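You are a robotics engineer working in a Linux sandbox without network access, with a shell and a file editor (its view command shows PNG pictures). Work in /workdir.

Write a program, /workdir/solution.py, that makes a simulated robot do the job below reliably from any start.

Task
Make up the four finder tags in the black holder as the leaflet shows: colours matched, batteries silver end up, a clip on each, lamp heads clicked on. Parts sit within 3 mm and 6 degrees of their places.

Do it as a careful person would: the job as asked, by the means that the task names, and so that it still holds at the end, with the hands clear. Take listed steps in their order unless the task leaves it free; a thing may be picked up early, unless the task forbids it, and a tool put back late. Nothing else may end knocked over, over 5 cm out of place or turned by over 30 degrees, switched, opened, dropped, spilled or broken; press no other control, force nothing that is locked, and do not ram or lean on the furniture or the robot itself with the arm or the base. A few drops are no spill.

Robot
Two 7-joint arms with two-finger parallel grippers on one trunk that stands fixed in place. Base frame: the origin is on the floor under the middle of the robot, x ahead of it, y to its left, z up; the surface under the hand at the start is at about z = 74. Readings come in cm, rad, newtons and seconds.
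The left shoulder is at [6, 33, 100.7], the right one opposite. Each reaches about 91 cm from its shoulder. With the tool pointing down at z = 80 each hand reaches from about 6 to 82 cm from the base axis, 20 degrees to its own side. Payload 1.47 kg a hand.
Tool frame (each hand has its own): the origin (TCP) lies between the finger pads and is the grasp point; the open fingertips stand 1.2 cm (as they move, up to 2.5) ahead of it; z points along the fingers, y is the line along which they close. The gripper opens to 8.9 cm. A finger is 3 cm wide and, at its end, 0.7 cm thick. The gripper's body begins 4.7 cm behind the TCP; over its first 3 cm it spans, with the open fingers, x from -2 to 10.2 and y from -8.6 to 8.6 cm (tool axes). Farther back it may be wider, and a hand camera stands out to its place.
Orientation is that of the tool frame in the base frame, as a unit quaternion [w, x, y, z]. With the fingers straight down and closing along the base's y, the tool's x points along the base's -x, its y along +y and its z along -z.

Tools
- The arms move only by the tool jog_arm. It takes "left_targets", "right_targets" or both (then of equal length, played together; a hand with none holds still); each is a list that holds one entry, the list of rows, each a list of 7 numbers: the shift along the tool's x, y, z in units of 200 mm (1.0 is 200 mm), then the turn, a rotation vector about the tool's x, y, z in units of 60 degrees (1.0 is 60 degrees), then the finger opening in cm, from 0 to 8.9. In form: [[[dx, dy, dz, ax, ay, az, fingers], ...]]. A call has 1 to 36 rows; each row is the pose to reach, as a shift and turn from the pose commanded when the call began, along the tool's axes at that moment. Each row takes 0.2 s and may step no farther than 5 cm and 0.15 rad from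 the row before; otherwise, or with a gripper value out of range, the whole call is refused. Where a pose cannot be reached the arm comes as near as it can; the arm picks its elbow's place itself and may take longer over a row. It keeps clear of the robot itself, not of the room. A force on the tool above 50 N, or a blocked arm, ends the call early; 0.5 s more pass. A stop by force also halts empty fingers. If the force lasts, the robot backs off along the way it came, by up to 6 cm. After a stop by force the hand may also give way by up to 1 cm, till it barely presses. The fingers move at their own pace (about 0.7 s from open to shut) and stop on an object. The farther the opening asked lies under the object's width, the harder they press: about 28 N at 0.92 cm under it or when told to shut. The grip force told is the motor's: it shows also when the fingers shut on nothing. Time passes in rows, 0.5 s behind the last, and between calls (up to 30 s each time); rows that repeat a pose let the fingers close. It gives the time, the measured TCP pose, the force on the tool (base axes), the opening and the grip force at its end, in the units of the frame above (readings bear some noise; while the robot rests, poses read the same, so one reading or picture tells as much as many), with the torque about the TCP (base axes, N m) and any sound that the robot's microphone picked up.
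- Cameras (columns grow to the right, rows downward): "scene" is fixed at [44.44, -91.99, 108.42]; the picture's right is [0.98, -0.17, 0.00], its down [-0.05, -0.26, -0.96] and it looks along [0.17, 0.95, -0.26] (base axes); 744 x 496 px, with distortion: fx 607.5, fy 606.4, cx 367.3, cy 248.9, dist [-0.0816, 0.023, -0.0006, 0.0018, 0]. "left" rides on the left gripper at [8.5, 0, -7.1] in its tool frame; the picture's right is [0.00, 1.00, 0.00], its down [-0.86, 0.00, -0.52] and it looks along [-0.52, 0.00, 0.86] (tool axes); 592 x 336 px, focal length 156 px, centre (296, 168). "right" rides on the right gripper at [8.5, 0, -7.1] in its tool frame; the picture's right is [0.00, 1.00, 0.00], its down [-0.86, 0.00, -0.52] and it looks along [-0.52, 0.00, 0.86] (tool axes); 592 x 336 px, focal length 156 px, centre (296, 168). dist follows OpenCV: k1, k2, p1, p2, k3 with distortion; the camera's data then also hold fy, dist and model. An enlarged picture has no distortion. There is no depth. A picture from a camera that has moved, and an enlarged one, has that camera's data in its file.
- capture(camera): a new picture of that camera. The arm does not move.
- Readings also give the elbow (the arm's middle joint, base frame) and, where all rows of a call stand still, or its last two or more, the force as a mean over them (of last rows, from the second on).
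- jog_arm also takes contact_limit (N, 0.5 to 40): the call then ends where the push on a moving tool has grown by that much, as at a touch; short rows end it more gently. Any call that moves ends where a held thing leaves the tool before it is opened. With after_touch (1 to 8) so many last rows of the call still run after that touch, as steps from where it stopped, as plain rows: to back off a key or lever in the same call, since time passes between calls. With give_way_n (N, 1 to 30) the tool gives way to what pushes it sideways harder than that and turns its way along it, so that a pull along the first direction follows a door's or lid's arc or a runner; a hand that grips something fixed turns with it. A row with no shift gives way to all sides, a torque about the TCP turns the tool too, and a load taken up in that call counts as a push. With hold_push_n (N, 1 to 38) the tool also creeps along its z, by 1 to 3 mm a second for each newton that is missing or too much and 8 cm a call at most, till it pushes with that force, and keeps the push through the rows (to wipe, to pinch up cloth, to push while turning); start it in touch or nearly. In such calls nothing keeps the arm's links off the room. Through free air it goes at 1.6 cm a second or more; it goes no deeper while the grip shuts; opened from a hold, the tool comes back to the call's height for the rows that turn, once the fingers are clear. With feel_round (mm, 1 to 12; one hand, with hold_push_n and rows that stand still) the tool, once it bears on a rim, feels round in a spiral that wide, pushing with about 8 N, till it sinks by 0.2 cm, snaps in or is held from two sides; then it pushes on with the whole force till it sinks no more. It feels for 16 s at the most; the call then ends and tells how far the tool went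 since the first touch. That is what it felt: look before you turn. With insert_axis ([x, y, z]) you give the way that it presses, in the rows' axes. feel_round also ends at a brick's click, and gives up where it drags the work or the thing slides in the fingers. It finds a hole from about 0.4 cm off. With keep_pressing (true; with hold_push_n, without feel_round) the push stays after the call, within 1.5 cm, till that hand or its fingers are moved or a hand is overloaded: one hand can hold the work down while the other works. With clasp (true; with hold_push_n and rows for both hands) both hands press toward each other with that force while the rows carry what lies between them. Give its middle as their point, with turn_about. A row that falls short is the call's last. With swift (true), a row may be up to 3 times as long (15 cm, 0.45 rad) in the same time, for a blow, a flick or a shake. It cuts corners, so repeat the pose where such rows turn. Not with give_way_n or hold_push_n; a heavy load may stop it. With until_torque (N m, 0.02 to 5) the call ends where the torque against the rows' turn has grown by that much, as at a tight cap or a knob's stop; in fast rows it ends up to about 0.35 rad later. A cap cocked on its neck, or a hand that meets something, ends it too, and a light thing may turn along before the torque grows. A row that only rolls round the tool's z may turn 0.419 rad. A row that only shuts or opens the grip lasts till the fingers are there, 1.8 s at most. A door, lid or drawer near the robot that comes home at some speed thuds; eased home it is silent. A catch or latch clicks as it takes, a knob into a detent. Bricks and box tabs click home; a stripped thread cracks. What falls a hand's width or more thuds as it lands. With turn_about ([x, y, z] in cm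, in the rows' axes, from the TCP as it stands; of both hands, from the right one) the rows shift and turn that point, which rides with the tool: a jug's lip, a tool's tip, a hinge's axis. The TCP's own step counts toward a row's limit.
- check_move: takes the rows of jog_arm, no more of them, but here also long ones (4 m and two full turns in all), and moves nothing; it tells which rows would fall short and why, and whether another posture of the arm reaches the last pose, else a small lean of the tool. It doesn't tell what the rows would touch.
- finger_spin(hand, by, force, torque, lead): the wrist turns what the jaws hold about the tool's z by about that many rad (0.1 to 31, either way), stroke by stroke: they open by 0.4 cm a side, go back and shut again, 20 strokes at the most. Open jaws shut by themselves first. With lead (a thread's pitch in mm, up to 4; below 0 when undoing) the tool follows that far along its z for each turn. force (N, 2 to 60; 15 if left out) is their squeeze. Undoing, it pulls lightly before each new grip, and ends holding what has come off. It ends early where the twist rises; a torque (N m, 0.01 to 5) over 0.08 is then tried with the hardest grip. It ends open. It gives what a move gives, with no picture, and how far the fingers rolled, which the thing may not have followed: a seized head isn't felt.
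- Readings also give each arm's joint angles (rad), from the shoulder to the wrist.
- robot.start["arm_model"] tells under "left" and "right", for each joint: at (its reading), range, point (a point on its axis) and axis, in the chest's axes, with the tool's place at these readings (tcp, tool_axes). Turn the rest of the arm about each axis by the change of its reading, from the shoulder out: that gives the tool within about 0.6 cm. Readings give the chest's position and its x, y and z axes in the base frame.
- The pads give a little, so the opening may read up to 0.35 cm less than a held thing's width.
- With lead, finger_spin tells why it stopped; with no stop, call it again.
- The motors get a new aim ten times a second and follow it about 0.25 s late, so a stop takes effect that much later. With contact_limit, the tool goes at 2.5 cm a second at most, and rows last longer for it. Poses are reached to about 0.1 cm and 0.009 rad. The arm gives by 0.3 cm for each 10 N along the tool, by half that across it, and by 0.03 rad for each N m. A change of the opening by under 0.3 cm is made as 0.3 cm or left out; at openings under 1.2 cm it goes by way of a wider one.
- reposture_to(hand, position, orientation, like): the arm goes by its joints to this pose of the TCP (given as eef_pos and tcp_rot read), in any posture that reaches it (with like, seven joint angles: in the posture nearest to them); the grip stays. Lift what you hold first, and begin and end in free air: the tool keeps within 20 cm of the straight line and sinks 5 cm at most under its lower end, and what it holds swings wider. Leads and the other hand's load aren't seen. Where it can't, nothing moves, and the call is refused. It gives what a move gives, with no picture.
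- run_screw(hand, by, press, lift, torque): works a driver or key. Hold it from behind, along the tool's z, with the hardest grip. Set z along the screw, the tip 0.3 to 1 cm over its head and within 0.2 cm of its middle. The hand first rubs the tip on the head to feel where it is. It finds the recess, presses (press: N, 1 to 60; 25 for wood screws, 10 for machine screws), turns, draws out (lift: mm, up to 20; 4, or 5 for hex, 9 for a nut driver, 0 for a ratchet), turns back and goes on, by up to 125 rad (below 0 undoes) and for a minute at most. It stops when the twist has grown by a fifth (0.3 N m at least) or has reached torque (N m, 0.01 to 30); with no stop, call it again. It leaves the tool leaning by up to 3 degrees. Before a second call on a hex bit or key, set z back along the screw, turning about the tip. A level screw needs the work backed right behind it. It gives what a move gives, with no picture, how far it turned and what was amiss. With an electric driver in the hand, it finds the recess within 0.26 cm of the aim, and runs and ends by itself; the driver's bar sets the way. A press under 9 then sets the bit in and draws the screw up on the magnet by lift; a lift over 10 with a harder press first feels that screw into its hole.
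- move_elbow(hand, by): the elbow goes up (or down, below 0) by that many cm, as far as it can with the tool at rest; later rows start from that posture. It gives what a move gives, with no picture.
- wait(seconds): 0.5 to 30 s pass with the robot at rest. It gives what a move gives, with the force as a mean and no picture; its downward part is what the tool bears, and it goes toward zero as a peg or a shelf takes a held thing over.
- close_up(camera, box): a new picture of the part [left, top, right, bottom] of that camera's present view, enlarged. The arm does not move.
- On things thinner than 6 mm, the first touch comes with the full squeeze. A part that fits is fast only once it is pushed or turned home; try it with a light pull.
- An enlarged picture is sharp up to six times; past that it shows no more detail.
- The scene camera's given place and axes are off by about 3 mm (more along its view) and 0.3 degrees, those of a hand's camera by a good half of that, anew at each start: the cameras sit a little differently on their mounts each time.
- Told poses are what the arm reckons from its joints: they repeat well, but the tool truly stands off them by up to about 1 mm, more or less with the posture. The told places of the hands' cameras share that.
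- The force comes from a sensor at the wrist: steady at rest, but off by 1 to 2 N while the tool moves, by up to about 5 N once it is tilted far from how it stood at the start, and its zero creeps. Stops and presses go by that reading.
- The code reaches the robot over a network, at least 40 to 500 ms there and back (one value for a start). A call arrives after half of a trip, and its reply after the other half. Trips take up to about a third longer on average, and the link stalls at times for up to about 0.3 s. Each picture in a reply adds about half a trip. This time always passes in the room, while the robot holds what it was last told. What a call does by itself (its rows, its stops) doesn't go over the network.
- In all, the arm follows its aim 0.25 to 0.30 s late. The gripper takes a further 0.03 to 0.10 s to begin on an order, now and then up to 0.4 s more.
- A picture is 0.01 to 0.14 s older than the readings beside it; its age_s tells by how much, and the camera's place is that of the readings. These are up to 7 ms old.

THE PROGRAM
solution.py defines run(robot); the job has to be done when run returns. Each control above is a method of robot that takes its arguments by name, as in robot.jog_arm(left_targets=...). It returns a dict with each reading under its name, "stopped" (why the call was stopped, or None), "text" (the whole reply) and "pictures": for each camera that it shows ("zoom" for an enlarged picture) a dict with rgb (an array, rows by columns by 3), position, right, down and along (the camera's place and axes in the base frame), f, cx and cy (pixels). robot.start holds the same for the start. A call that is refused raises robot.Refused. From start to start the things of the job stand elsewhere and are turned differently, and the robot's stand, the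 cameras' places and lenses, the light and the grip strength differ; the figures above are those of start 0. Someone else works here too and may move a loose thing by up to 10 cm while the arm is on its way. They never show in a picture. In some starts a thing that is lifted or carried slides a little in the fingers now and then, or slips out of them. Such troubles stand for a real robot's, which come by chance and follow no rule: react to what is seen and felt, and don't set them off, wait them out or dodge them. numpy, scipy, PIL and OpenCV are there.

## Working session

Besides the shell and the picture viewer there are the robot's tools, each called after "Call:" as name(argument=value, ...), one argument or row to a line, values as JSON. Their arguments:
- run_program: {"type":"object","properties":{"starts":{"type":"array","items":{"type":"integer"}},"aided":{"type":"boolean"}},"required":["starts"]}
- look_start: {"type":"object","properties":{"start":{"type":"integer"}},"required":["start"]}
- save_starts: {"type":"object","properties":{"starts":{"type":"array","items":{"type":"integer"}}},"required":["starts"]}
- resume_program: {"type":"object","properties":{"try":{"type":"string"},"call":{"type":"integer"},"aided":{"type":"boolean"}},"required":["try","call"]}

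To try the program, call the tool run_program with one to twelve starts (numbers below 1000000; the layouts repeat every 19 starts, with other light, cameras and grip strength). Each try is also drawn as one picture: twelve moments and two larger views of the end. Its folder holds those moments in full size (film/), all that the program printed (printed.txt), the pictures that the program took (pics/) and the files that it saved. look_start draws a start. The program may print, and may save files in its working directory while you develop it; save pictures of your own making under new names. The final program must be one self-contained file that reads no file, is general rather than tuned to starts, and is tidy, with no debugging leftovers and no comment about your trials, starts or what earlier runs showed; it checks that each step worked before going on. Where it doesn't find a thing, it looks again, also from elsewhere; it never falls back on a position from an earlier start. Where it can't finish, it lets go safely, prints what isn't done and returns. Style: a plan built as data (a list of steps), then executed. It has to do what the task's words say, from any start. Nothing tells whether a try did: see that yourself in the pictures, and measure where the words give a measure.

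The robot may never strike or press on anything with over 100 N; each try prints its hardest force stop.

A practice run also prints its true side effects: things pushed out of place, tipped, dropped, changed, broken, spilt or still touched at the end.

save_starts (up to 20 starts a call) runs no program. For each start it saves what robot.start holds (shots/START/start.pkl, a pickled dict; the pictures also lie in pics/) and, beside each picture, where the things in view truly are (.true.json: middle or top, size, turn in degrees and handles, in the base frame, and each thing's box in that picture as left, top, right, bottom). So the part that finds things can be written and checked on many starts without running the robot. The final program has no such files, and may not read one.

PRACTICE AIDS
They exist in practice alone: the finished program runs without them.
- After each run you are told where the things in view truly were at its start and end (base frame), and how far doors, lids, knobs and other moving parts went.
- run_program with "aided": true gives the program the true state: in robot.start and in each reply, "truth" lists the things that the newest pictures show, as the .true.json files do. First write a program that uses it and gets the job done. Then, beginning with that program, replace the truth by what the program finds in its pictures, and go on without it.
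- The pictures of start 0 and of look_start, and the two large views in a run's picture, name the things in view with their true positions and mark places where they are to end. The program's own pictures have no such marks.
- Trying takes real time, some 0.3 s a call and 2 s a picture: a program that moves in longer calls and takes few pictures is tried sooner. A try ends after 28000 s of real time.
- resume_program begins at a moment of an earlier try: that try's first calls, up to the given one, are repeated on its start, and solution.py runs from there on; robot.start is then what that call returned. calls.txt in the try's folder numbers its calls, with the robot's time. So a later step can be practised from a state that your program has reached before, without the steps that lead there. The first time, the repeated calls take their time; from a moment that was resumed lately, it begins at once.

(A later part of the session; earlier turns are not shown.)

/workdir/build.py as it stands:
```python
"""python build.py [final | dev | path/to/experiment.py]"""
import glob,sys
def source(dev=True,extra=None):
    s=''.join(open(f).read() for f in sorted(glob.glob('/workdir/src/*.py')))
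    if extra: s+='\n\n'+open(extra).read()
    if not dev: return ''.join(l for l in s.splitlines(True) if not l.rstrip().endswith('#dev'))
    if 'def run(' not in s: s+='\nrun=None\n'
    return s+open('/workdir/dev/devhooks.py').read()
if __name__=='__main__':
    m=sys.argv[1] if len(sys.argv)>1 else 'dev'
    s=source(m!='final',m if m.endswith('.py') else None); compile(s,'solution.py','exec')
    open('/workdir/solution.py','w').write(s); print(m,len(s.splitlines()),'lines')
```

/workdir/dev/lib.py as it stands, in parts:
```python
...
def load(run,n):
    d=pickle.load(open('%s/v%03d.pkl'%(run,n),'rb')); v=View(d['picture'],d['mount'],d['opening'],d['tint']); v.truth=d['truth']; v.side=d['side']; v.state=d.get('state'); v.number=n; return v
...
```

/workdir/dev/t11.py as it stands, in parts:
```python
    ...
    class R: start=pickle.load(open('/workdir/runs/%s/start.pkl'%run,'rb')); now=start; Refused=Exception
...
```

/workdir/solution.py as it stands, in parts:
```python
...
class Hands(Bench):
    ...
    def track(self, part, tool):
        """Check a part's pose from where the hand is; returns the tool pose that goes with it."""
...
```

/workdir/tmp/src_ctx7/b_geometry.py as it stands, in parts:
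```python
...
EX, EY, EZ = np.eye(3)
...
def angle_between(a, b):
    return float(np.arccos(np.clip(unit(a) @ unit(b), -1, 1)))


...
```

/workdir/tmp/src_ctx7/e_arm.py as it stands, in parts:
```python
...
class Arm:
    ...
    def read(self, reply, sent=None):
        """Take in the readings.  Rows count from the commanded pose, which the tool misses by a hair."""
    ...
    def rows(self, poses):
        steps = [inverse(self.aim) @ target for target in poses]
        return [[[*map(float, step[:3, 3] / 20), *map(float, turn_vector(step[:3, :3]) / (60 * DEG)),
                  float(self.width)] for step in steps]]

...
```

View /workdir/tmp/show.png

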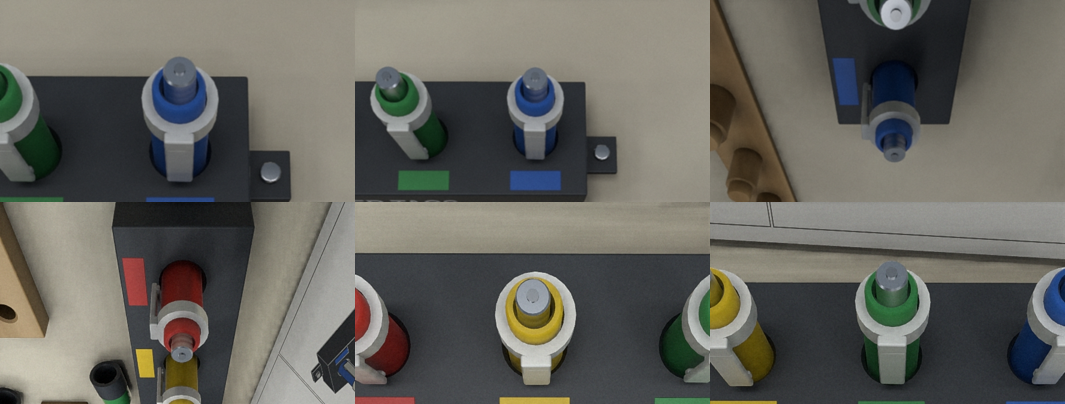

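Call:
run_program(
  starts=[124,125,126,127,128,129,130,131,132,133,134,135],
  aided=false,
)

```text
start 124: the program ran to its end; ended at 1168 s after 540 calls; force stops 0; side effects: none; picture: runs/030_start124/film.png
truly, at the start (base frame, cm): tag barrel middle [42.7, 25.4, 77.2], turned -136.0 degrees; battery middle [51.1, 18.3, 76.7], turned -90.0 degrees; parcel clip middle [59.7, -16.2, 75.2], turned -63.0 degrees; tag barrel middle [39.8, 6.6, 77.2], turned 121.0 degrees; battery middle [51.1, 13.1, 76.7], turned -90.0 degrees; parcel clip middle [40.0, -11.7, 74.4], turned -26.0 degrees; tag barrel middle [58.1, 19.4, 77.2], turned 155.0 degrees; battery middle [51.1, 7.9, 76.7], turned -90.0 degrees; parcel clip middle [41.7, -18.2, 74.4], turned 60.0 degrees; tag barrel middle [47.1, 11.4, 77.2], turned 132.0 degrees; battery middle [51.1, 2.7, 76.7], turned -90.0 degrees; parcel clip middle [61.3, -28.0, 74.4], turned 82.0 degrees; lamp head middle [42.6, -4.1, 75.3], turned 49.0 degrees; lamp head middle [49.9, -5.6, 75.3], turned -46.0 degrees; lamp head middle [34.7, -3.4, 75.3], turned -143.0 degrees; lamp head middle [68.7, -25.1, 75.3], turned -135.0 degrees
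truly, at the end (base frame, cm): tag barrel middle [62.1, 5.3, 77.8], turned -138.0 degrees; parcel clip middle [62.0, -13.3, 78.7], turned -90.0 degrees; tag barrel middle [62.1, -0.9, 77.8], turned 122.0 degrees; parcel clip middle [62.0, 5.3, 78.7], turned -90.0 degrees; tag barrel middle [62.1, -7.1, 77.8], turned 155.0 degrees; parcel clip middle [62.0, -0.9, 78.7], turned -89.0 degrees; tag barrel middle [62.1, -13.3, 77.8], turned 132.0 degrees; parcel clip middle [62.0, -7.1, 78.7], turned -91.0 degrees; lamp head middle [62.1, 5.3, 82.5], turned 150.0 degrees; lamp head middle [62.1, -0.9, 82.5], turned -153.0 degrees; lamp head middle [62.1, -7.1, 82.5], turned -150.0 degrees; lamp head middle [62.1, -13.3, 82.5], turned 161.0 degrees; white plug middle [38.6, 43.0, 74.5], turned -180.0 degrees; yellow plug middle [46.8, 47.7, 74.6], turned -180.0 degrees; tag leaflet middle [77.3, 6.0, 87.3], turned -78.0 degrees; green plug middle [42.7, 33.6, 74.5], turned -180.0 degrees
All four tags are made up.

start 125: the program ran to its end; ended at 993 s after 577 calls; force stops 0; side effects: none; picture: runs/030_start125/film.png
truly, at the start (base frame, cm): tag barrel middle [39.1, 19.5, 77.2], turned -77.0 degrees; battery middle [46.1, 18.3, 76.7], turned -90.0 degrees; parcel clip middle [53.9, -11.8, 75.8], turned -73.0 degrees; tag barrel middle [31.9, -5.8, 77.2], turned -112.0 degrees; battery middle [46.1, 13.1, 76.7], turned -90.0 degrees; parcel clip middle [35.8, -21.5, 74.4], turned 45.0 degrees; tag barrel middle [43.7, 25.1, 77.2], turned -95.0 degrees; battery middle [46.1, 7.9, 76.7], turned -90.0 degrees; parcel clip middle [51.3, 7.4, 74.4], turned -175.0 degrees; tag barrel middle [34.3, 0.6, 77.2], turned 15.0 degrees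; battery middle [46.1, 2.7, 76.7], turned -90.0 degrees; parcel clip middle [63.1, -29.9, 74.4], turned -69.0 degrees; lamp head middle [46.2, -31.0, 75.3], turned 65.0 degrees; lamp head middle [41.3, 5.8, 75.3], turned 137.0 degrees; lamp head middle [49.6, -24.4, 75.3], turned -90.0 degrees; lamp head middle [46.1, -4.5, 75.3], turned 170.0 degrees
truly, at the end (base frame, cm): tag barrel middle [57.1, 5.3, 77.8], turned -76.0 degrees; battery middle [57.1, -13.3, 79.6], turned -100.0 degrees; parcel clip middle [57.0, -13.3, 78.7], turned -90.0 degrees; tag barrel middle [57.1, -0.9, 77.8], turned -113.0 degrees; parcel clip middle [56.9, 5.4, 78.7], turned -90.0 degrees; tag barrel middle [57.1, -7.1, 77.8], turned -94.0 degrees; parcel clip middle [57.0, -7.1, 78.7], turned -90.0 degrees; tag barrel middle [57.1, -13.3, 77.8], turned 31.0 degrees; parcel clip middle [57.0, -0.8, 78.7], turned -90.0 degrees; lamp head middle [57.1, 5.3, 82.5], turned 137.0 degrees; lamp head middle [57.1, -0.9, 82.5], turned 104.0 degrees; lamp head middle [57.1, -7.1, 82.5], turned 154.0 degrees; lamp head middle [57.1, -13.3, 82.5], turned -61.0 degrees; white plug middle [33.6, 43.0, 74.5], turned 180.0 degrees; yellow plug middle [41.8, 47.6, 74.6], turned 180.0 degrees; green plug middle [37.7, 33.6, 74.5], turned 180.0 degrees
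the clip does not lie as it did; trying again
the clip does not lie as it did; trying again
there is no way to take a clip for the blue tag; trying again
All four tags are made up.

start 126: the program ran to its end; ended at 843 s after 513 calls; force stops 0; side effects: none; picture: runs/030_start126/film.png
truly, at the start (base frame, cm): tag barrel middle [42.1, 25.8, 77.2], turned 83.0 degrees; battery middle [46.1, 13.3, 76.7], turned -90.0 degrees; parcel clip middle [49.8, -9.5, 74.4], turned -109.0 degrees; tag barrel middle [41.5, -5.3, 77.2], turned -7.0 degrees; battery middle [46.1, 8.1, 76.7], turned -90.0 degrees; parcel clip middle [39.2, -33.8, 74.4], turned -88.0 degrees; tag barrel middle [50.3, -14.7, 77.2], turned 122.0 degrees; battery middle [46.1, 2.9, 76.7], turned -90.0 degrees; parcel clip middle [51.7, -28.0, 74.4], turned 143.0 degrees; tag barrel middle [41.7, 20.3, 77.2], turned 59.0 degrees; battery middle [46.1, -2.3, 76.7], turned -90.0 degrees; parcel clip middle [58.2, -29.6, 74.4], turned -5.0 degrees; lamp head middle [34.3, -19.6, 75.3], turned -129.0 degrees; lamp head middle [33.6, -25.9, 75.3], turned 93.0 degrees; lamp head middle [34.0, 0.7, 75.3], turned -40.0 degrees; lamp head middle [39.7, -13.5, 75.3], turned 154.0 degrees
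truly, at the end (base frame, cm): tag barrel middle [57.1, 0.3, 77.8], turned 78.0 degrees; battery middle [57.1, -18.3, 79.6], turned -117.0 degrees; parcel clip middle [57.0, 0.3, 78.7], turned -95.0 degrees; tag barrel middle [57.1, -5.9, 77.8], turned -7.0 degrees; parcel clip middle [57.0, -18.3, 78.7], turned -91.0 degrees; tag barrel middle [57.1, -12.1, 77.8], turned 122.0 degrees; parcel clip middle [56.9, -12.1, 78.7], turned -92.0 degrees; tag barrel middle [57.1, -18.3, 77.8], turned 75.0 degrees; parcel clip middle [57.0, -5.9, 78.7], turned -91.0 degrees; lamp head middle [57.1, 0.3, 82.5], turned 76.0 degrees; lamp head middle [57.1, -5.9, 82.5], turned -134.0 degrees; lamp head middle [57.1, -12.1, 82.5], turned -149.0 degrees; lamp head middle [57.1, -18.3, 82.5], turned -164.0 degrees; white plug middle [33.6, 38.0, 74.5], turned -180.0 degrees; yellow plug middle [41.8, 42.7, 74.6], turned -180.0 degrees; red plug middle [50.0, 41.8, 74.6], turned -180.0 degrees
All four tags are made up.

start 127: the program ran to its end; ended at 1003 s after 519 calls; force stops 0; side effects: none; picture: runs/030_start127/film.png
truly, at the start (base frame, cm): tag barrel middle [46.8, 45.6, 77.2], turned -162.0 degrees; battery middle [51.1, 28.3, 76.7], turned -90.0 degrees; parcel clip middle [35.6, 24.0, 74.4], turned 35.0 degrees; tag barrel middle [64.0, 29.0, 77.2], turned -164.0 degrees; battery middle [51.1, 23.1, 76.7], turned -90.0 degrees; parcel clip middle [58.2, 27.2, 74.4], turned 61.0 degrees; tag barrel middle [54.1, 38.6, 77.2], turned 95.0 degrees; battery middle [51.1, 17.9, 76.7], turned -90.0 degrees; parcel clip middle [41.9, -0.1, 74.4], turned -7.0 degrees; tag barrel middle [42.9, 17.2, 77.2], turned -76.0 degrees; battery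 middle [51.1, 12.7, 76.7], turned -90.0 degrees; parcel clip middle [54.6, 6.4, 74.4], turned 170.0 degrees; lamp head middle [56.2, -10.5, 75.3], turned -136.0 degrees; lamp head middle [48.5, 5.5, 75.3], turned -173.0 degrees; lamp head middle [49.7, -19.8, 75.3], turned 160.0 degrees; lamp head middle [39.6, -12.2, 75.3], turned 160.0 degrees
truly, at the end (base frame, cm): tag barrel middle [62.1, 15.2, 77.8], turned -162.0 degrees; parcel clip middle [62.0, 9.1, 78.7], turned -90.0 degrees; tag barrel middle [62.1, 9.1, 77.8], turned -164.0 degrees; parcel clip middle [61.9, -3.3, 78.7], turned -89.0 degrees; tag barrel middle [62.1, 2.9, 77.8], turned 95.0 degrees; parcel clip middle [62.0, 15.3, 78.7], turned -89.0 degrees; tag barrel middle [62.1, -3.3, 77.8], turned -77.0 degrees; parcel clip middle [62.0, 2.8, 78.7], turned -89.0 degrees; lamp head middle [62.1, 15.2, 82.6], turned 76.0 degrees; lamp head middle [62.1, 9.1, 82.5], turned 75.0 degrees; lamp head middle [62.1, 2.9, 82.5], turned -176.0 degrees; lamp head middle [62.1, -3.3, 82.6], turned -151.0 degrees; tag leaflet middle [81.1, 8.3, 87.3], turned -79.0 degrees; steel roller middle [55.7, -40.0, 76.4], turned 0.0 degrees; green plug middle [42.7, 43.6, 74.5], turned 180.0 degrees
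All four tags are made up.

start 128: the program ran to its end; ended at 966 s after 519 calls; force stops 0; side effects: none; picture: runs/030_start128/film.png
truly, at the start (base frame, cm): tag barrel middle [37.0, -5.4, 77.2], turned 113.0 degrees; battery middle [46.1, 8.3, 76.7], turned -90.0 degrees; parcel clip middle [40.1, -32.2, 74.4], turned -106.0 degrees; tag barrel middle [52.0, 13.0, 77.2], turned 6.0 degrees; battery middle [46.1, 3.1, 76.7], turned -90.0 degrees; parcel clip middle [56.6, 5.2, 74.4], turned 56.0 degrees; tag barrel middle [46.3, 16.3, 77.2], turned -117.0 degrees; battery middle [46.1, -2.1, 76.7], turned -90.0 degrees; parcel clip middle [42.6, -13.6, 74.4], turned 18.0 degrees; tag barrel middle [37.3, 4.1, 77.2], turned -171.0 degrees; battery middle [46.1, -7.3, 76.7], turned -90.0 degrees; parcel clip middle [31.9, -37.7, 74.4], turned 10.0 degrees; lamp head middle [49.8, -7.1, 75.3], turned 79.0 degrees; lamp head middle [36.2, -15.3, 75.3], turned -32.0 degrees; lamp head middle [37.6, -26.8, 75.3], turned -173.0 degrees; lamp head middle [49.2, -14.3, 75.3], turned -72.0 degrees
truly, at the end (base frame, cm): tag barrel middle [57.1, -4.7, 77.8], turned 112.0 degrees; battery middle [57.2, -23.3, 79.6], turned -99.0 degrees; parcel clip middle [57.0, -17.1, 78.7], turned -89.0 degrees; tag barrel middle [57.1, -10.9, 77.8], turned 6.0 degrees; parcel clip middle [57.0, -4.6, 78.7], turned -91.0 degrees; tag barrel middle [57.1, -17.1, 77.8], turned -128.0 degrees; parcel clip middle [57.0, -10.9, 78.7], turned -91.0 degrees; tag barrel middle [57.2, -23.3, 77.8], turned -170.0 degrees; parcel clip middle [57.0, -23.3, 78.7], turned -90.0 degrees; lamp head middle [57.1, -4.7, 82.5], turned 124.0 degrees; lamp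 head middle [57.1, -10.9, 82.6], turned 104.0 degrees; lamp head middle [57.1, -17.1, 82.5], turned -166.0 degrees; lamp head middle [57.2, -23.3, 82.5], turned -79.0 degrees; tag leaflet middle [77.2, -3.4, 87.3], turned -101.0 degrees; white plug middle [33.6, 33.0, 74.5], turned -180.0 degrees; yellow plug middle [41.8, 37.7, 74.6], turned -180.0 degrees
All four tags are made up.

start 129: the program ran to its end; ended at 826 s after 525 calls; force stops 0; side effects: none; picture: runs/030_start129/film.png
truly, at the start (base frame, cm): tag barrel middle [40.8, -8.2, 77.2], turned 69.0 degrees; battery middle [46.1, 8.3, 76.7], turned -90.0 degrees; parcel clip middle [32.8, -28.1, 74.4], turned 147.0 degrees; tag barrel middle [38.8, 11.0, 77.2], turned 180.0 degrees; battery middle [46.1, 3.1, 76.7], turned -90.0 degrees; parcel clip middle [54.3, -33.8, 74.4], turned -109.0 degrees; tag barrel middle [45.2, 18.7, 77.2], turned -167.0 degrees; battery middle [46.1, -2.1, 76.7], turned -90.0 degrees; parcel clip middle [39.7, -40.7, 74.4], turned 3.0 degrees; tag barrel middle [65.0, 11.1, 77.2], turned -40.0 degrees; battery middle [46.1, -7.3, 76.7], turned -90.0 degrees; parcel clip middle [34.5, -21.2, 74.4], turned 75.0 degrees; lamp head middle [32.6, -34.4, 75.3], turned 8.0 degrees; lamp head middle [51.5, -17.0, 75.3], turned -17.0 degrees; lamp head middle [34.5, -13.3, 75.3], turned 175.0 degrees; lamp head middle [42.3, -15.3, 75.3], turned -91.0 degrees
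truly, at the end (base frame, cm): tag barrel middle [57.1, -4.7, 77.8], turned 68.0 degrees; parcel clip middle [56.9, -17.1, 78.7], turned -92.0 degrees; tag barrel middle [57.1, -10.9, 77.8], turned 178.0 degrees; parcel clip middle [57.0, -10.9, 78.7], turned -89.0 degrees; tag barrel middle [57.1, -17.1, 77.8], turned 163.0 degrees; parcel clip middle [57.0, -23.2, 78.7], turned -89.0 degrees; tag barrel middle [57.1, -23.3, 77.8], turned -86.0 degrees; battery middle [57.2, -10.9, 79.6], turned -95.0 degrees; parcel clip middle [57.0, -4.7, 78.7], turned -89.0 degrees; lamp head middle [57.1, -4.7, 82.5], turned 121.0 degrees; lamp head middle [57.1, -10.9, 82.5], turned 151.0 degrees; lamp head middle [57.1, -17.1, 82.5], turned -165.0 degrees; lamp head middle [57.1, -23.3, 82.5], turned -180.0 degrees; tag leaflet middle [80.9, -16.3, 87.3], turned -108.0 degrees; white plug middle [33.6, 33.0, 74.5], turned -180.0 degrees; yellow plug middle [41.8, 37.7, 74.6], turned -180.0 degrees
All four tags are made up.

start 130: the program ran to its end; ended at 767 s after 467 calls; force stops 0; side effects: none; picture: runs/030_start130/film.png
truly, at the start (base frame, cm): tag barrel middle [38.5, 14.0, 77.2], turned 71.0 degrees; battery middle [46.1, 23.3, 76.7], turned -90.0 degrees; parcel clip middle [42.5, 19.4, 74.4], turned 3.0 degrees; tag barrel middle [54.3, 25.5, 77.2], turned 119.0 degrees; battery middle [46.1, 18.1, 76.7], turned -90.0 degrees; parcel clip middle [39.1, -16.8, 74.4], turned -60.0 degrees; tag barrel middle [49.1, 10.4, 77.2], turned -81.0 degrees; battery middle [46.1, 12.9, 76.7], turned -90.0 degrees; parcel clip middle [36.1, -7.8, 74.4], turned -61.0 degrees; tag barrel middle [49.6, 3.3, 77.2], turned -10.0 degrees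; battery middle [46.1, 7.7, 76.7], turned -90.0 degrees; parcel clip middle [32.0, -23.5, 74.4], turned -83.0 degrees; lamp head middle [50.9, 18.2, 75.3], turned 29.0 degrees; lamp head middle [61.1, -22.2, 75.3], turned -60.0 degrees; lamp head middle [55.0, -18.4, 75.3], turned 103.0 degrees; lamp head middle [40.0, 3.7, 75.3], turned -100.0 degrees
truly, at the end (base frame, cm): tag barrel middle [57.1, 10.3, 77.8], turned 72.0 degrees; parcel clip middle [57.0, -8.3, 78.7], turned -89.0 degrees; tag barrel middle [57.1, 4.1, 77.8], turned 119.0 degrees; parcel clip middle [56.9, 4.2, 78.7], turned -88.0 degrees; tag barrel middle [57.1, -2.1, 77.8], turned -79.0 degrees; parcel clip middle [57.0, 10.3, 78.7], turned -89.0 degrees; tag barrel middle [57.2, -8.3, 77.8], turned -9.0 degrees; parcel clip middle [57.0, -2.0, 78.7], turned -89.0 degrees; lamp head middle [57.1, 10.3, 82.5], turned -151.0 degrees; lamp head middle [57.1, 4.1, 82.5], turned 165.0 degrees; lamp head middle [57.1, -2.1, 82.5], turned -88.0 degrees; lamp head middle [57.1, -8.3, 82.6], turned -150.0 degrees; steel roller middle [50.7, -45.0, 76.4], turned 0.0 degrees; tag leaflet middle [73.7, 6.9, 87.3], turned -88.0 degrees; brake roller middle [56.5, -45.0, 76.4], turned 0.0 degrees; green plug middle [37.7, 38.6, 74.5], turned 180.0 degrees
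All four tags are made up.

start 131: the program ran to its end; ended at 972 s after 576 calls; force stops 0; side effects: none; picture: runs/030_start131/film.png
truly, at the start (base frame, cm): tag barrel middle [47.5, -13.3, 77.2], turned -178.0 degrees; battery middle [46.1, 8.3, 76.7], turned -90.0 degrees; parcel clip middle [38.3, -36.8, 74.4], turned 94.0 degrees; tag barrel middle [55.5, 14.1, 77.2], turned -121.0 degrees; battery middle [46.1, 3.1, 76.7], turned -90.0 degrees; parcel clip middle [47.7, -39.1, 74.6], turned -162.0 degrees; tag barrel middle [37.1, -5.6, 77.2], turned -87.0 degrees; battery middle [46.1, -2.1, 76.7], turned -90.0 degrees; parcel clip middle [50.7, -9.3, 75.2], turned -34.0 degrees; tag barrel middle [48.1, -17.6, 77.2], turned 41.0 degrees; battery middle [46.1, -7.3, 76.7], turned -90.0 degrees; parcel clip middle [37.6, -14.4, 74.4], turned -31.0 degrees; lamp head middle [33.4, -31.8, 75.3], turned -43.0 degrees; lamp head middle [31.3, -40.6, 75.3], turned -44.0 degrees; lamp head middle [35.6, 4.7, 75.3], turned 124.0 degrees; lamp head middle [41.6, -25.6, 75.3], turned 51.0 degrees
truly, at the end (base frame, cm): tag barrel middle [57.1, -4.7, 77.8], turned -177.0 degrees; parcel clip middle [57.0, -17.1, 78.7], turned -89.0 degrees; tag barrel middle [57.1, -10.9, 77.8], turned -113.0 degrees; parcel clip middle [57.0, -10.8, 78.7], turned -88.0 degrees; tag barrel middle [57.1, -17.1, 77.8], turned -67.0 degrees; parcel clip middle [57.0, -23.3, 78.7], turned -89.0 degrees; tag barrel middle [57.2, -23.3, 77.8], turned 37.0 degrees; parcel clip middle [57.0, -4.6, 78.7], turned -89.0 degrees; lamp head middle [57.1, -4.6, 82.6], turned 121.0 degrees; lamp head middle [57.1, -10.9, 82.5], turned 177.0 degrees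; lamp head middle [57.1, -17.1, 82.6], turned -75.0 degrees; lamp head middle [57.2, -23.3, 82.5], turned -94.0 degrees; tag leaflet middle [78.8, -7.1, 87.3], turned -74.0 degrees; white plug middle [33.6, 33.0, 74.5], turned -180.0 degrees; yellow plug middle [41.8, 37.7, 74.6], turned -180.0 degrees; red plug middle [50.0, 36.8, 74.6], turned -180.0 degrees
All four tags are made up.

start 132: the program ran to its end; ended at 1515 s after 744 calls; force stops 0; side effects: none; picture: runs/030_start132/film.png
truly, at the start (base frame, cm): tag barrel middle [42.2, 0.0, 77.2], turned 102.0 degrees; battery middle [56.1, 8.3, 76.7], turned -90.0 degrees; parcel clip middle [45.5, -18.6, 74.4], turned -178.0 degrees; tag barrel middle [73.7, 11.3, 77.2], turned -77.0 degrees; battery middle [56.1, 3.1, 76.7], turned -90.0 degrees; parcel clip middle [51.0, 5.3, 75.2], turned -169.0 degrees; tag barrel middle [42.8, -25.1, 77.2], turned -8.0 degrees; battery middle [56.1, -2.1, 76.7], turned -90.0 degrees; parcel clip middle [62.6, -35.0, 74.4], turned -55.0 degrees; tag barrel middle [64.7, 3.3, 77.2], turned -165.0 degrees; battery middle [56.1, -7.3, 76.7], turned -90.0 degrees; parcel clip middle [58.5, -15.5, 74.4], turned 176.0 degrees; lamp head middle [45.6, -6.8, 75.3], turned 146.0 degrees; lamp head middle [52.1, -13.4, 75.3], turned 73.0 degrees; lamp head middle [48.3, -31.3, 75.3], turned -80.0 degrees; lamp head middle [44.4, -39.6, 75.3], turned 121.0 degrees
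truly, at the end (base frame, cm): tag barrel middle [67.2, -4.7, 77.8], turned 102.0 degrees; battery middle [67.2, -23.3, 79.6], turned -14.0 degrees; parcel clip middle [67.0, -10.8, 78.7], turned -91.0 degrees; tag barrel middle [67.1, -10.9, 77.8], turned -81.0 degrees; battery middle [67.2, -17.1, 79.6], turned -122.0 degrees; parcel clip middle [67.0, -23.3, 78.7], turned -91.0 degrees; tag barrel middle [67.2, -17.1, 77.8], turned -9.0 degrees; battery middle [67.1, -10.9, 79.6], turned -100.0 degrees; parcel clip middle [67.0, -17.1, 78.7], turned -90.0 degrees; tag barrel middle [67.2, -23.3, 77.8], turned -166.0 degrees; battery middle [67.2, -4.7, 79.6], turned -105.0 degrees; parcel clip middle [67.0, -4.7, 78.7], turned -91.0 degrees; lamp head middle [67.2, -4.7, 82.5], turned -46.0 degrees; lamp head middle [67.1, -10.9, 82.5], turned -116.0 degrees; lamp head middle [67.2, -17.1, 82.5], turned -104.0 degrees; lamp head middle [67.2, -23.3, 82.5], turned -79.0 degrees
the red lamp head has been moved; trying again
the right arm was stopped: stopped in row 16 (right hand): the held thing left the tool; the command; trying again
the clip does not sit in the green tag; trying again
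All four tags are made up.

start 133: the program ran to its end; ended at 1160 s after 564 calls; force stops 0; side effects: none; picture: runs/030_start133/film.png
truly, at the start (base frame, cm): tag barrel middle [53.3, 4.1, 77.2], turned -170.0 degrees; battery middle [61.1, 8.3, 76.7], turned -90.0 degrees; parcel clip middle [52.0, -15.2, 74.4], turned 47.0 degrees; tag barrel middle [57.3, -14.7, 77.2], turned 84.0 degrees; battery middle [61.1, 3.1, 76.7], turned -90.0 degrees; parcel clip middle [54.8, -38.1, 74.4], turned -170.0 degrees; tag barrel middle [52.2, -21.5, 77.2], turned 20.0 degrees; battery middle [61.1, -2.1, 76.7], turned -90.0 degrees; parcel clip middle [73.7, -34.4, 74.4], turned -156.0 degrees; tag barrel middle [68.9, 4.3, 77.2], turned -70.0 degrees; battery middle [61.1, -7.3, 76.7], turned -90.0 degrees; parcel clip middle [47.8, -20.2, 74.4], turned -129.0 degrees; lamp head middle [50.4, -7.2, 75.3], turned 26.0 degrees; lamp head middle [63.7, -16.3, 75.3], turned -120.0 degrees; lamp head middle [52.8, -27.7, 75.3], turned 33.0 degrees; lamp head middle [64.5, -10.3, 75.3], turned -158.0 degrees
truly, at the end (base frame, cm): tag barrel middle [72.1, -4.7, 77.8], turned -140.0 degrees; parcel clip middle [72.0, -4.6, 78.7], turned -89.0 degrees; tag barrel middle [72.1, -10.9, 77.8], turned 99.0 degrees; parcel clip middle [72.0, -23.2, 78.7], turned -89.0 degrees; tag barrel middle [72.1, -17.1, 77.8], turned 21.0 degrees; parcel clip middle [72.0, -10.9, 78.7], turned -89.0 degrees; tag barrel middle [72.1, -23.3, 77.8], turned -71.0 degrees; battery middle [72.1, -10.9, 79.6], turned -108.0 degrees; parcel clip middle [72.0, -17.0, 78.7], turned -89.0 degrees; lamp head middle [72.1, -4.7, 82.5], turned 135.0 degrees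; lamp head middle [63.7, -16.3, 75.3], turned -120.0 degrees; lamp head middle [72.1, -17.1, 82.5], turned -89.0 degrees; lamp head middle [72.1, -23.3, 82.6], turned -147.0 degrees; white plug middle [48.6, 33.0, 74.5], turned -180.0 degrees; tag leaflet middle [94.6, -15.2, 87.3], turned -91.0 degrees; green plug middle [52.7, 23.6, 74.5], turned -180.0 degrees
the yellow lamp head does not lie as it did; trying again
the yellow lamp head does not lie as it did; trying again
the yellow lamp head does not lie as it did; trying again
the yellow lamp head does not lie as it did; trying again
the yellow lamp head does not lie as it did
the yellow lamp head does not lie as it did; trying again
the yellow lamp head does not lie as it did; trying again
the yellow lamp head does not lie as it did; trying again
the yellow lamp head does not lie as it did; trying again
the yellow lamp head does not lie as it did
Not done: lamp head of the yellow tag

start 134: the program ran to its end; ended at 980 s after 599 calls; force stops 0; side effects: none; picture: runs/030_start134/film.png
truly, at the start (base frame, cm): tag barrel middle [67.2, -1.9, 77.2], turned -130.0 degrees; battery middle [61.1, 18.3, 76.7], turned -90.0 degrees; parcel clip middle [66.5, 2.7, 75.2], turned 27.0 degrees; tag barrel middle [64.4, 8.0, 77.2], turned -5.0 degrees; battery middle [61.1, 13.1, 76.7], turned -90.0 degrees; parcel clip middle [46.6, 0.8, 74.4], turned 28.0 degrees; tag barrel middle [63.6, 27.8, 77.2], turned 99.0 degrees; battery middle [61.1, 7.9, 76.7], turned -90.0 degrees; parcel clip middle [52.3, -23.9, 74.4], turned -144.0 degrees; tag barrel middle [48.8, -13.7, 77.2], turned 130.0 degrees; battery middle [61.1, 2.7, 76.7], turned -90.0 degrees; parcel clip middle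 [63.5, -14.4, 75.7], turned 43.0 degrees; lamp head middle [54.4, 2.4, 75.3], turned -28.0 degrees; lamp head middle [71.0, -22.6, 75.3], turned -40.0 degrees; lamp head middle [52.0, -6.4, 75.3], turned 119.0 degrees; lamp head middle [63.3, -6.8, 75.3], turned -139.0 degrees
truly, at the end (base frame, cm): tag barrel middle [72.1, 5.4, 77.8], turned -131.0 degrees; battery middle [72.2, -13.3, 79.6], turned -97.0 degrees; parcel clip middle [72.0, -7.0, 78.7], turned -89.0 degrees; tag barrel middle [72.2, -0.9, 77.8], turned 9.0 degrees; parcel clip middle [72.0, 5.4, 78.7], turned -89.0 degrees; tag barrel middle [72.1, -7.0, 77.8], turned 101.0 degrees; parcel clip middle [72.1, -0.9, 78.7], turned -91.0 degrees; tag barrel middle [72.1, -13.3, 77.8], turned 131.0 degrees; parcel clip middle [72.0, -13.3, 78.7], turned -89.0 degrees; lamp head middle [72.1, 5.3, 82.6], turned -149.0 degrees; lamp head middle [72.2, -0.9, 82.5], turned -116.0 degrees; lamp head middle [72.1, -7.0, 82.5], turned -90.0 degrees; lamp head middle [72.1, -13.3, 82.6], turned 180.0 degrees
the blue lamp head has been moved; trying again
the yellow lamp head has been moved; trying again
All four tags are made up.

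start 135: the program ran to its end; ended at 864 s after 511 calls; force stops 0; side effects: none; picture: runs/030_start135/film.png
truly, at the start (base frame, cm): tag barrel middle [53.7, 1.5, 77.2], turned 35.0 degrees; battery middle [51.1, 23.3, 76.7], turned -90.0 degrees; parcel clip middle [42.9, 21.4, 74.4], turned 20.0 degrees; tag barrel middle [48.2, 31.8, 77.2], turned -41.0 degrees; battery middle [51.1, 18.1, 76.7], turned -90.0 degrees; parcel clip middle [62.4, 17.9, 74.4], turned -31.0 degrees; tag barrel middle [67.0, -21.6, 77.2], turned -87.0 degrees; battery middle [51.1, 12.9, 76.7], turned -90.0 degrees; parcel clip middle [36.1, -20.1, 74.4], turned 100.0 degrees; tag barrel middle [57.8, 23.0, 77.2], turned 132.0 degrees; battery middle [51.1, 7.7, 76.7], turned -90.0 degrees; parcel clip middle [56.8, -26.3, 74.4], turned -132.0 degrees; lamp head middle [42.5, -24.0, 75.3], turned 60.0 degrees; lamp head middle [54.7, 6.5, 75.2], turned -31.0 degrees; lamp head middle [44.9, 2.4, 75.3], turned 114.0 degrees; lamp head middle [37.3, -11.7, 75.3], turned 108.0 degrees
truly, at the end (base frame, cm): tag barrel middle [62.1, 10.3, 77.8], turned 35.0 degrees; parcel clip middle [61.9, 4.2, 78.7], turned -90.0 degrees; tag barrel middle [62.1, 4.1, 77.8], turned -41.0 degrees; battery middle [62.1, -2.2, 79.6], turned -89.0 degrees; parcel clip middle [62.0, 10.3, 78.7], turned -89.0 degrees; tag barrel middle [62.1, -2.1, 77.8], turned -87.0 degrees; battery middle [62.1, 4.2, 79.6], turned -78.0 degrees; parcel clip middle [62.0, -8.2, 78.7], turned -89.0 degrees; tag barrel middle [62.1, -8.2, 77.8], turned 146.0 degrees; parcel clip middle [62.0, -2.1, 78.7], turned -89.0 degrees; lamp head middle [62.1, 10.3, 82.5], turned -121.0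 degrees; lamp head middle [62.1, 4.1, 82.5], turned 151.0 degrees; lamp head middle [62.1, -2.1, 82.5], turned -151.0 degrees; lamp head middle [62.1, -8.2, 82.5], turned -76.0 degrees; white plug middle [38.6, 48.0, 74.5], turned -180.0 degrees; yellow plug middle [46.8, 52.7, 74.6], turned -180.0 degrees
All four tags are made up.
```

```bash
cd /workdir
cp solution.py tmp/solution_030.py; python - <<'E'
import glob,json,numpy as np
from PIL import Image,ImageDraw
t=np.array([63.7,-16.3,75.3]); out=[]
for f in sorted(glob.glob('/workdir/runs/030_start133/pics/*_zoom.json')):
    j=json.load(open(f)); eye=np.array(j['position']); R=np.array([j['right'],j['down'],j['along']])
    l=R@(t-eye); px=l[:2]/l[2]*j['f']+[j['cx'],j['cy']]
    if np.linalg.norm(px-[296,168])<40 and np.linalg.norm(t-eye)<25: out.append(f); print(f[-13:],np.round(eye-t,1),j['f'])
s=Image.new('RGB',(3*400,2*227))
for i,f in enumerate(out[:6]): s.paste(Image.open(f[:-4]+'png').convert('RGB').resize((400,227)),((i%3)*400,(i//3)*227))
s.save('/workdir/tmp/show.png')
E
cat dev/t11.py | head -30
```

```text
205_zoom.json [ 9.9  6.5 20.5] 569.0
448_zoom.json [ -6.2 -10.3   7.7] 584.2
451_zoom.json [ -6.1 -10.3   3. ] 591.9
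453_zoom.json [ 8.4 -0.  17.6] 643.0
459_zoom.json [ -5.8 -10.1   9.7] 608.3
462_zoom.json [ -5.7 -10.    5.2] 541.2
464_zoom.json [ 8.3 -0.  17.5] 636.3
469_zoom.json [ -5.9 -10.1   9.7] 610.1
472_zoom.json [ -5.9 -10.2   4.9] 551.2
474_zoom.json [ 8.3  0.  17.5] 633.3
480_zoom.json [ -5.9 -10.    9.7] 606.5
483_zoom.json [ -5.9 -10.    5.2] 543.6
485_zoom.json [ 8.4 -0.1 17.5] 636.8
490_zoom.json [ -5.9 -10.1   9.7] 609.1
493_zoom.json [ -5.9 -10.1   4.9] 550.3
495_zoom.json [ 8.4 -0.1 17.6] 639.1
558_zoom.json [ -6.1 -10.4   7.9] 583.3
561_zoom.json [ -6.2 -10.3   3.1] 589.5
563_zoom.json [ 8.4  0.1 17.5] 635.2
568_zoom.json [ -6.1 -10.4   7.9] 582.9
571_zoom.json [ -6.  -10.4   3.2] 591.1
575_zoom.json [ 8.3 -0.1 17.5] 631.4
581_zoom.json [ -6.1 -10.4   7.8] 581.6
584_zoom.json [ -6.1 -10.3   3.2] 588.8
586_zoom.json [ 8.3 -0.1 17.6] 643.0
591_zoom.json [ -6.  -10.4   8. ] 583.6
594_zoom.json [ -6.1 -10.3   3.1] 592.3
596_zoom.json [ 8.3  0.1 17.5] 635.2
601_zoom.json [ -6.  -10.3   7.9] 581.6
604_zoom.json [ -6.  -10.4   3.2] 592.6
607_zoom.json [ 8.3  0.  17.5] 635.9
exec(open('/workdir/dev/lib.py').read())
def offline(run,n):
    global RESUME; RESUME=run
    class R: start=pickle.load(open('/workdir/runs/%s/start.pkl'%run,'rb')); now=start; Refused=Exception
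    return restore(R,n)
```

View /workdir/tmp/show.png

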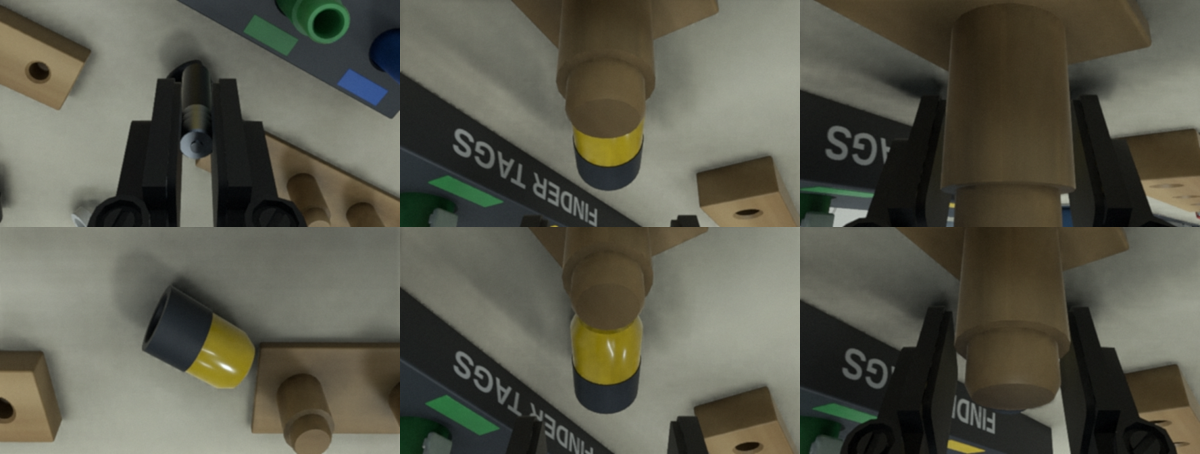

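```bash
cd /workdir && cat dev/lib.py | head -20; python - <<'E'
import glob,re,collections,numpy as np,pickle
T=collections.defaultdict(list); L=collections.defaultdict(list)
for f in glob.glob('/workdir/runs/02[2-7]_*/log.txt'):
    for l in open(f,errors='ignore'):
        m=re.match(r'(track|load) (?:\w+ )??(barrel|battery|clip|lamp head) ([\d.]+) ([\d.]+)',l)
        if m: (T if m[1]=='track' else L)[m[2]].append((float(m[3]),float(m[4])))
for name,D in (('track',T),('load',L)):
    for k,v in D.items():
        v=np.array(v); o=v[np.argsort(v[:,1])]
        print(name,k,len(v),'count pct',np.percentile(v[:,1],[0,1,5,50]).round(1),'support pct',np.percentile(v[:,0],[0,1,5,50]).round(2),'lowest',o[:4].round(2).tolist())
# twist accuracy at the final checks
E=[]
for f in glob.glob('/workdir/runs/02[2347]_*/log.txt'):
    lines=open(f,errors='ignore').read().split('\n'); v=None; rows=[]
    for i,l in enumerate(lines):
        m=re.match(r'\s+view (\d+)',l)
        if m: v=int(m[1])
        m=re.match(r'verify clip ([\d.]+) \[.*\] (-?[\d.]+)',l)
        if m and i+1<len(lines) and 'lamp head' in lines[i+1] and lines[i+1].startswith('verify'): rows.append((v,float(m[2]),lines[i+1].split()[1]))
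    for v,tw,col in rows:
        d=pickle.load(open(f[:-7]+'v%03d.pkl'%v,'rb')); st=d['state']
        k=[i for i in range(15,19) if st['tag'][i]==col]
        if not k or not d['truth']: continue
        p=st['at'][k[0]][:3,3]; ts=[t for t in d['truth'] if t['name'].endswith('clip') and np.linalg.norm(np.array(t['centre'])[:2]-p[:2])<1]
        if ts:
            key=[x for x in ts[0] if 'turn' in x or 'yaw' in x][0]
            E.append((tw,ts[0][key]+90))
E=np.array(E); e=E[:,0]-E[:,1]
print(len(E),'error sd',e.std().round(2),'mean',e.mean().round(2),'worst',np.sort(np.abs(e))[-6:].round(1),'true worst',np.sort(np.abs(E[:,1]))[-8:])
E
```

```text
import sys,glob,pickle; sys.path.insert(0,'/workdir')
import build; exec(build.source())
from PIL import Image
def load(run,n):
    d=pickle.load(open('%s/v%03d.pkl'%(run,n),'rb')); v=View(d['picture'],d['mount'],d['opening'],d['tint']); v.truth=d['truth']; v.side=d['side']; v.state=d.get('state'); v.number=n; return v
PAL=np.array([(200,200,180),(255,255,255),(30,30,30),(150,100,50),(255,0,0),(255,255,0),(0,200,0),(0,0,255)],np.uint8)
def tile(ims,out,cols=3,scale=1.):
    ims=[cv2.resize(i,None,fx=scale,fy=scale,interpolation=cv2.INTER_AREA if scale<1 else cv2.INTER_CUBIC) for i in ims]
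    h=max(i.shape[0] for i in ims); w=max(i.shape[1] for i in ims); ims=[np.pad(i,((0,h-i.shape[0]),(0,w-i.shape[1]),(0,0))) for i in ims]
    while len(ims)%cols: ims.append(ims[0]*0)
    Image.fromarray(np.vstack([np.hstack(ims[i:i+cols]) for i in range(0,len(ims),cols)])).save(out)
def overlay(v,things=(),k=2,label=None):
    im=cv2.resize(v.rgb,None,fx=k,fy=k,interpolation=cv2.INTER_CUBIC)
    for t in things:
        if t.at is None: continue
        P,_=t.shape.edges(apply(inverse(t.at),v.eye)); P=apply(t.at,P); uv,_=v.project(P); ok=v.shows(uv)&unhidden(v.eye,P,[v.hand])
        for a in uv[ok]: cv2.circle(im,(int(((a[0]+.5)*k-.5)*8),int(((a[1]+.5)*k-.5)*8)),6,(255,0,255),-1,cv2.LINE_AA,3)
    cv2.putText(im,str(label if label is not None else getattr(v,'number','')),(4,14*k),0,.45*k,(0,255,255),k)
    return im
NAMES=[('holder',HOLDER,None),('battery rack',RACK,None),('peg board',PEG_BOARD,None)]+[(c+' '+k.name,k.shape,c) for k in (BARRELS,HEADS) for c in COLOURS]+[(k.name,k.shape,None) for k in (BATTERIES,CLIPS) for c in COLOURS]
track barrel 372 count pct [137.1 139.1 146.2 170.5] support pct [0.6  0.7  0.75 0.88] lowest [[0.78, 137.14], [0.81, 137.61], [0.86, 138.41], [0.85, 138.81]]
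track lamp head 462 count pct [ 20.6  58.9 108.2 139.2] support pct [0.45 0.74 0.79 0.89] lowest [[0.74, 20.61], [0.45, 35.96], [0.85, 49.9], [0.86, 52.61]]
track battery 364 count pct [63.2 65.1 71.  75.9] support pct [0.63 0.64 0.67 0.78] lowest [[0.83, 63.22], [0.84, 64.45], [0.84, 64.51], [0.83, 64.96]]
track clip 439 count pct [ 63.   81.4 134.7 198.5] support pct [0.17 0.44 0.61 0.76] lowest [[0.61, 63.0], [0.69, 67.97], [0.69, 69.16], [0.8, 75.34]]
load barrel 555 count pct [126.1 128.1 132.9 161.3] support pct [0.55 0.58 0.64 0.81] lowest [[0.9, 126.09], [0.87, 126.27], [0.91, 126.86], [0.84, 127.16]]
load lamp head 665 count pct [ 21.   69.7 106.7 129. ] support pct [0.49 0.57 0.62 0.76] lowest [[0.74, 21.0], [0.69, 37.33], [0.7, 51.14], [0.78, 53.0]]
load battery 545 count pct [60.8 63.2 66.6 90.8] support pct [0.53 0.56 0.61 0.76] lowest [[0.74, 60.82], [0.8, 61.38], [0.78, 61.54], [0.79, 62.14]]
load clip 606 count pct [ 47.3  63.6 130.6 190.4] support pct [0.33 0.5  0.6  0.76] lowest [[0.62, 47.28], [0.56, 52.0], [0.52, 55.0], [0.67, 63.0]]
168 error sd 1.38 mean 0.05 worst [3.8 4.3 4.5 5.2 5.3 5.6] true worst [2. 2. 2. 2. 3. 3. 3. 4.]
```

```bash
cd /workdir && python - <<'E'
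import glob,json,numpy as np
from PIL import Image,ImageDraw
t=np.array([57.0,0.3,78.7]); out=[]
for f in sorted(glob.glob('/workdir/runs/030_start126/pics/*_zoom.json')):
    j=json.load(open(f)); eye=np.array(j['position']); R=np.array([j['right'],j['down'],j['along']])
    l=R@(t-eye); px=l[:2]/l[2]*j['f']+[j['cx'],j['cy']]
    if abs(px[0]-296)<60 and 0<px[1]<336 and np.linalg.norm(t-eye)<25: out.append((f,px))
out=out[-14:]
s=Image.new('RGB',(7*170,2*216)); d=ImageDraw.Draw(s)
for i,(f,px) in enumerate(out):
    s.paste(Image.open(f[:-4]+'png').convert('RGB').crop((int(px[0])-132,0,int(px[0])+132,336)).resize((170,216)),((i%7)*170,(i//7)*216)); d.text(((i%7)*170+2,(i//7)*216+2),f[-13:-10],fill='magenta')
s.save('/workdir/tmp/show.png')
E
```

```text
(no output)
```

View /workdir/tmp/show.png

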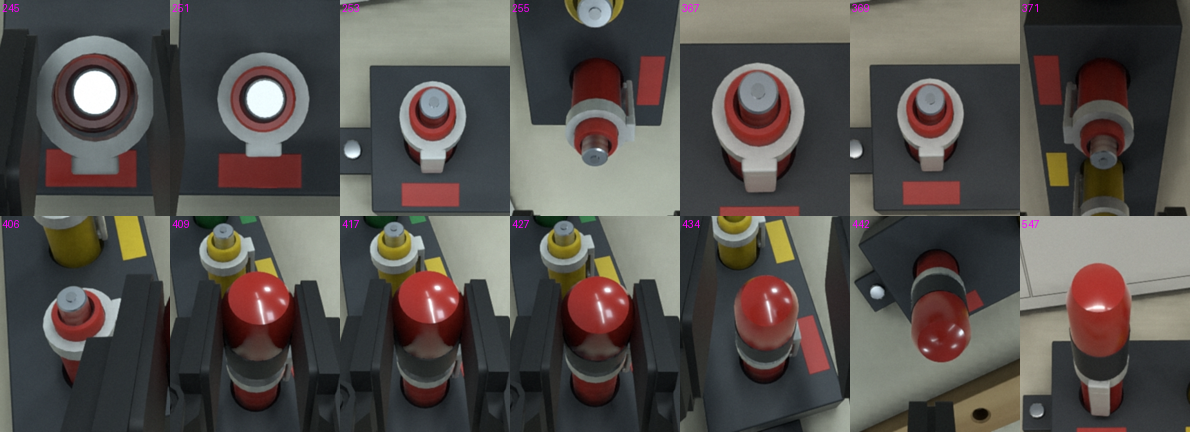

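```bash
cd /workdir && cat > tmp/tw.py <<'E'
exec(open('/workdir/dev/lib.py').read())
import re
rows=[]
for f in sorted(glob.glob('/workdir/runs/02[2347]_*/log.txt')):
    lines=open(f,errors='ignore').read().split('\n'); v=None
    for i,l in enumerate(lines):
        m=re.match(r'\s+view (\d+)',l)
        if m: v=int(m[1])
        m=re.match(r'verify clip ([\d.]+) \[.*\] (-?[\d.]+)',l)
        if m and i+1<len(lines) and lines[i+1].startswith('verify') and 'lamp head' in lines[i+1]:
            col=lines[i+1].split()[1]; V=load(f[:-8],v); st=V.state
            k=[i for i in range(15,19) if st['tag'][i]==col]
            if not k or not V.truth: continue
            p=st['at'][k[0]][:3,3]; ts=[t for t in V.truth if t['name'].endswith('clip') and np.linalg.norm(np.array(t['centre'])[:2]-p[:2])<1]
            if ts:
                key=[x for x in ts[0] if 'turn' in x or 'yaw' in x][0]; d=V.eye-p
                rows.append((f[:-8],v,k[0],float(m[2]),ts[0][key]+90,np.degrees(np.arctan2(d[1],-d[0])),np.degrees(angle_between(d,EZ))))
pickle.dump(rows,open('/workdir/tmp/tw.pkl','wb'))
import collections
G=collections.defaultdict(list)
for r in rows: G[(int(round(abs(r[5])/30)*30),int(round(r[6]/10)*10))].append(r[3]-r[4])
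for k in sorted(G): e=np.array(G[k]); print(k,len(e),'rms %.2f worst %.1f'%(np.sqrt((e**2).mean()),np.abs(e).max()))
E
python tmp/tw.py
```

```text
(0, 20) 1 rms 0.24 worst 0.2
(0, 30) 85 rms 0.57 worst 3.3
(30, 30) 47 rms 0.57 worst 1.1
(90, 40) 34 rms 2.84 worst 5.6
(120, 40) 1 rms 1.09 worst 1.1
```

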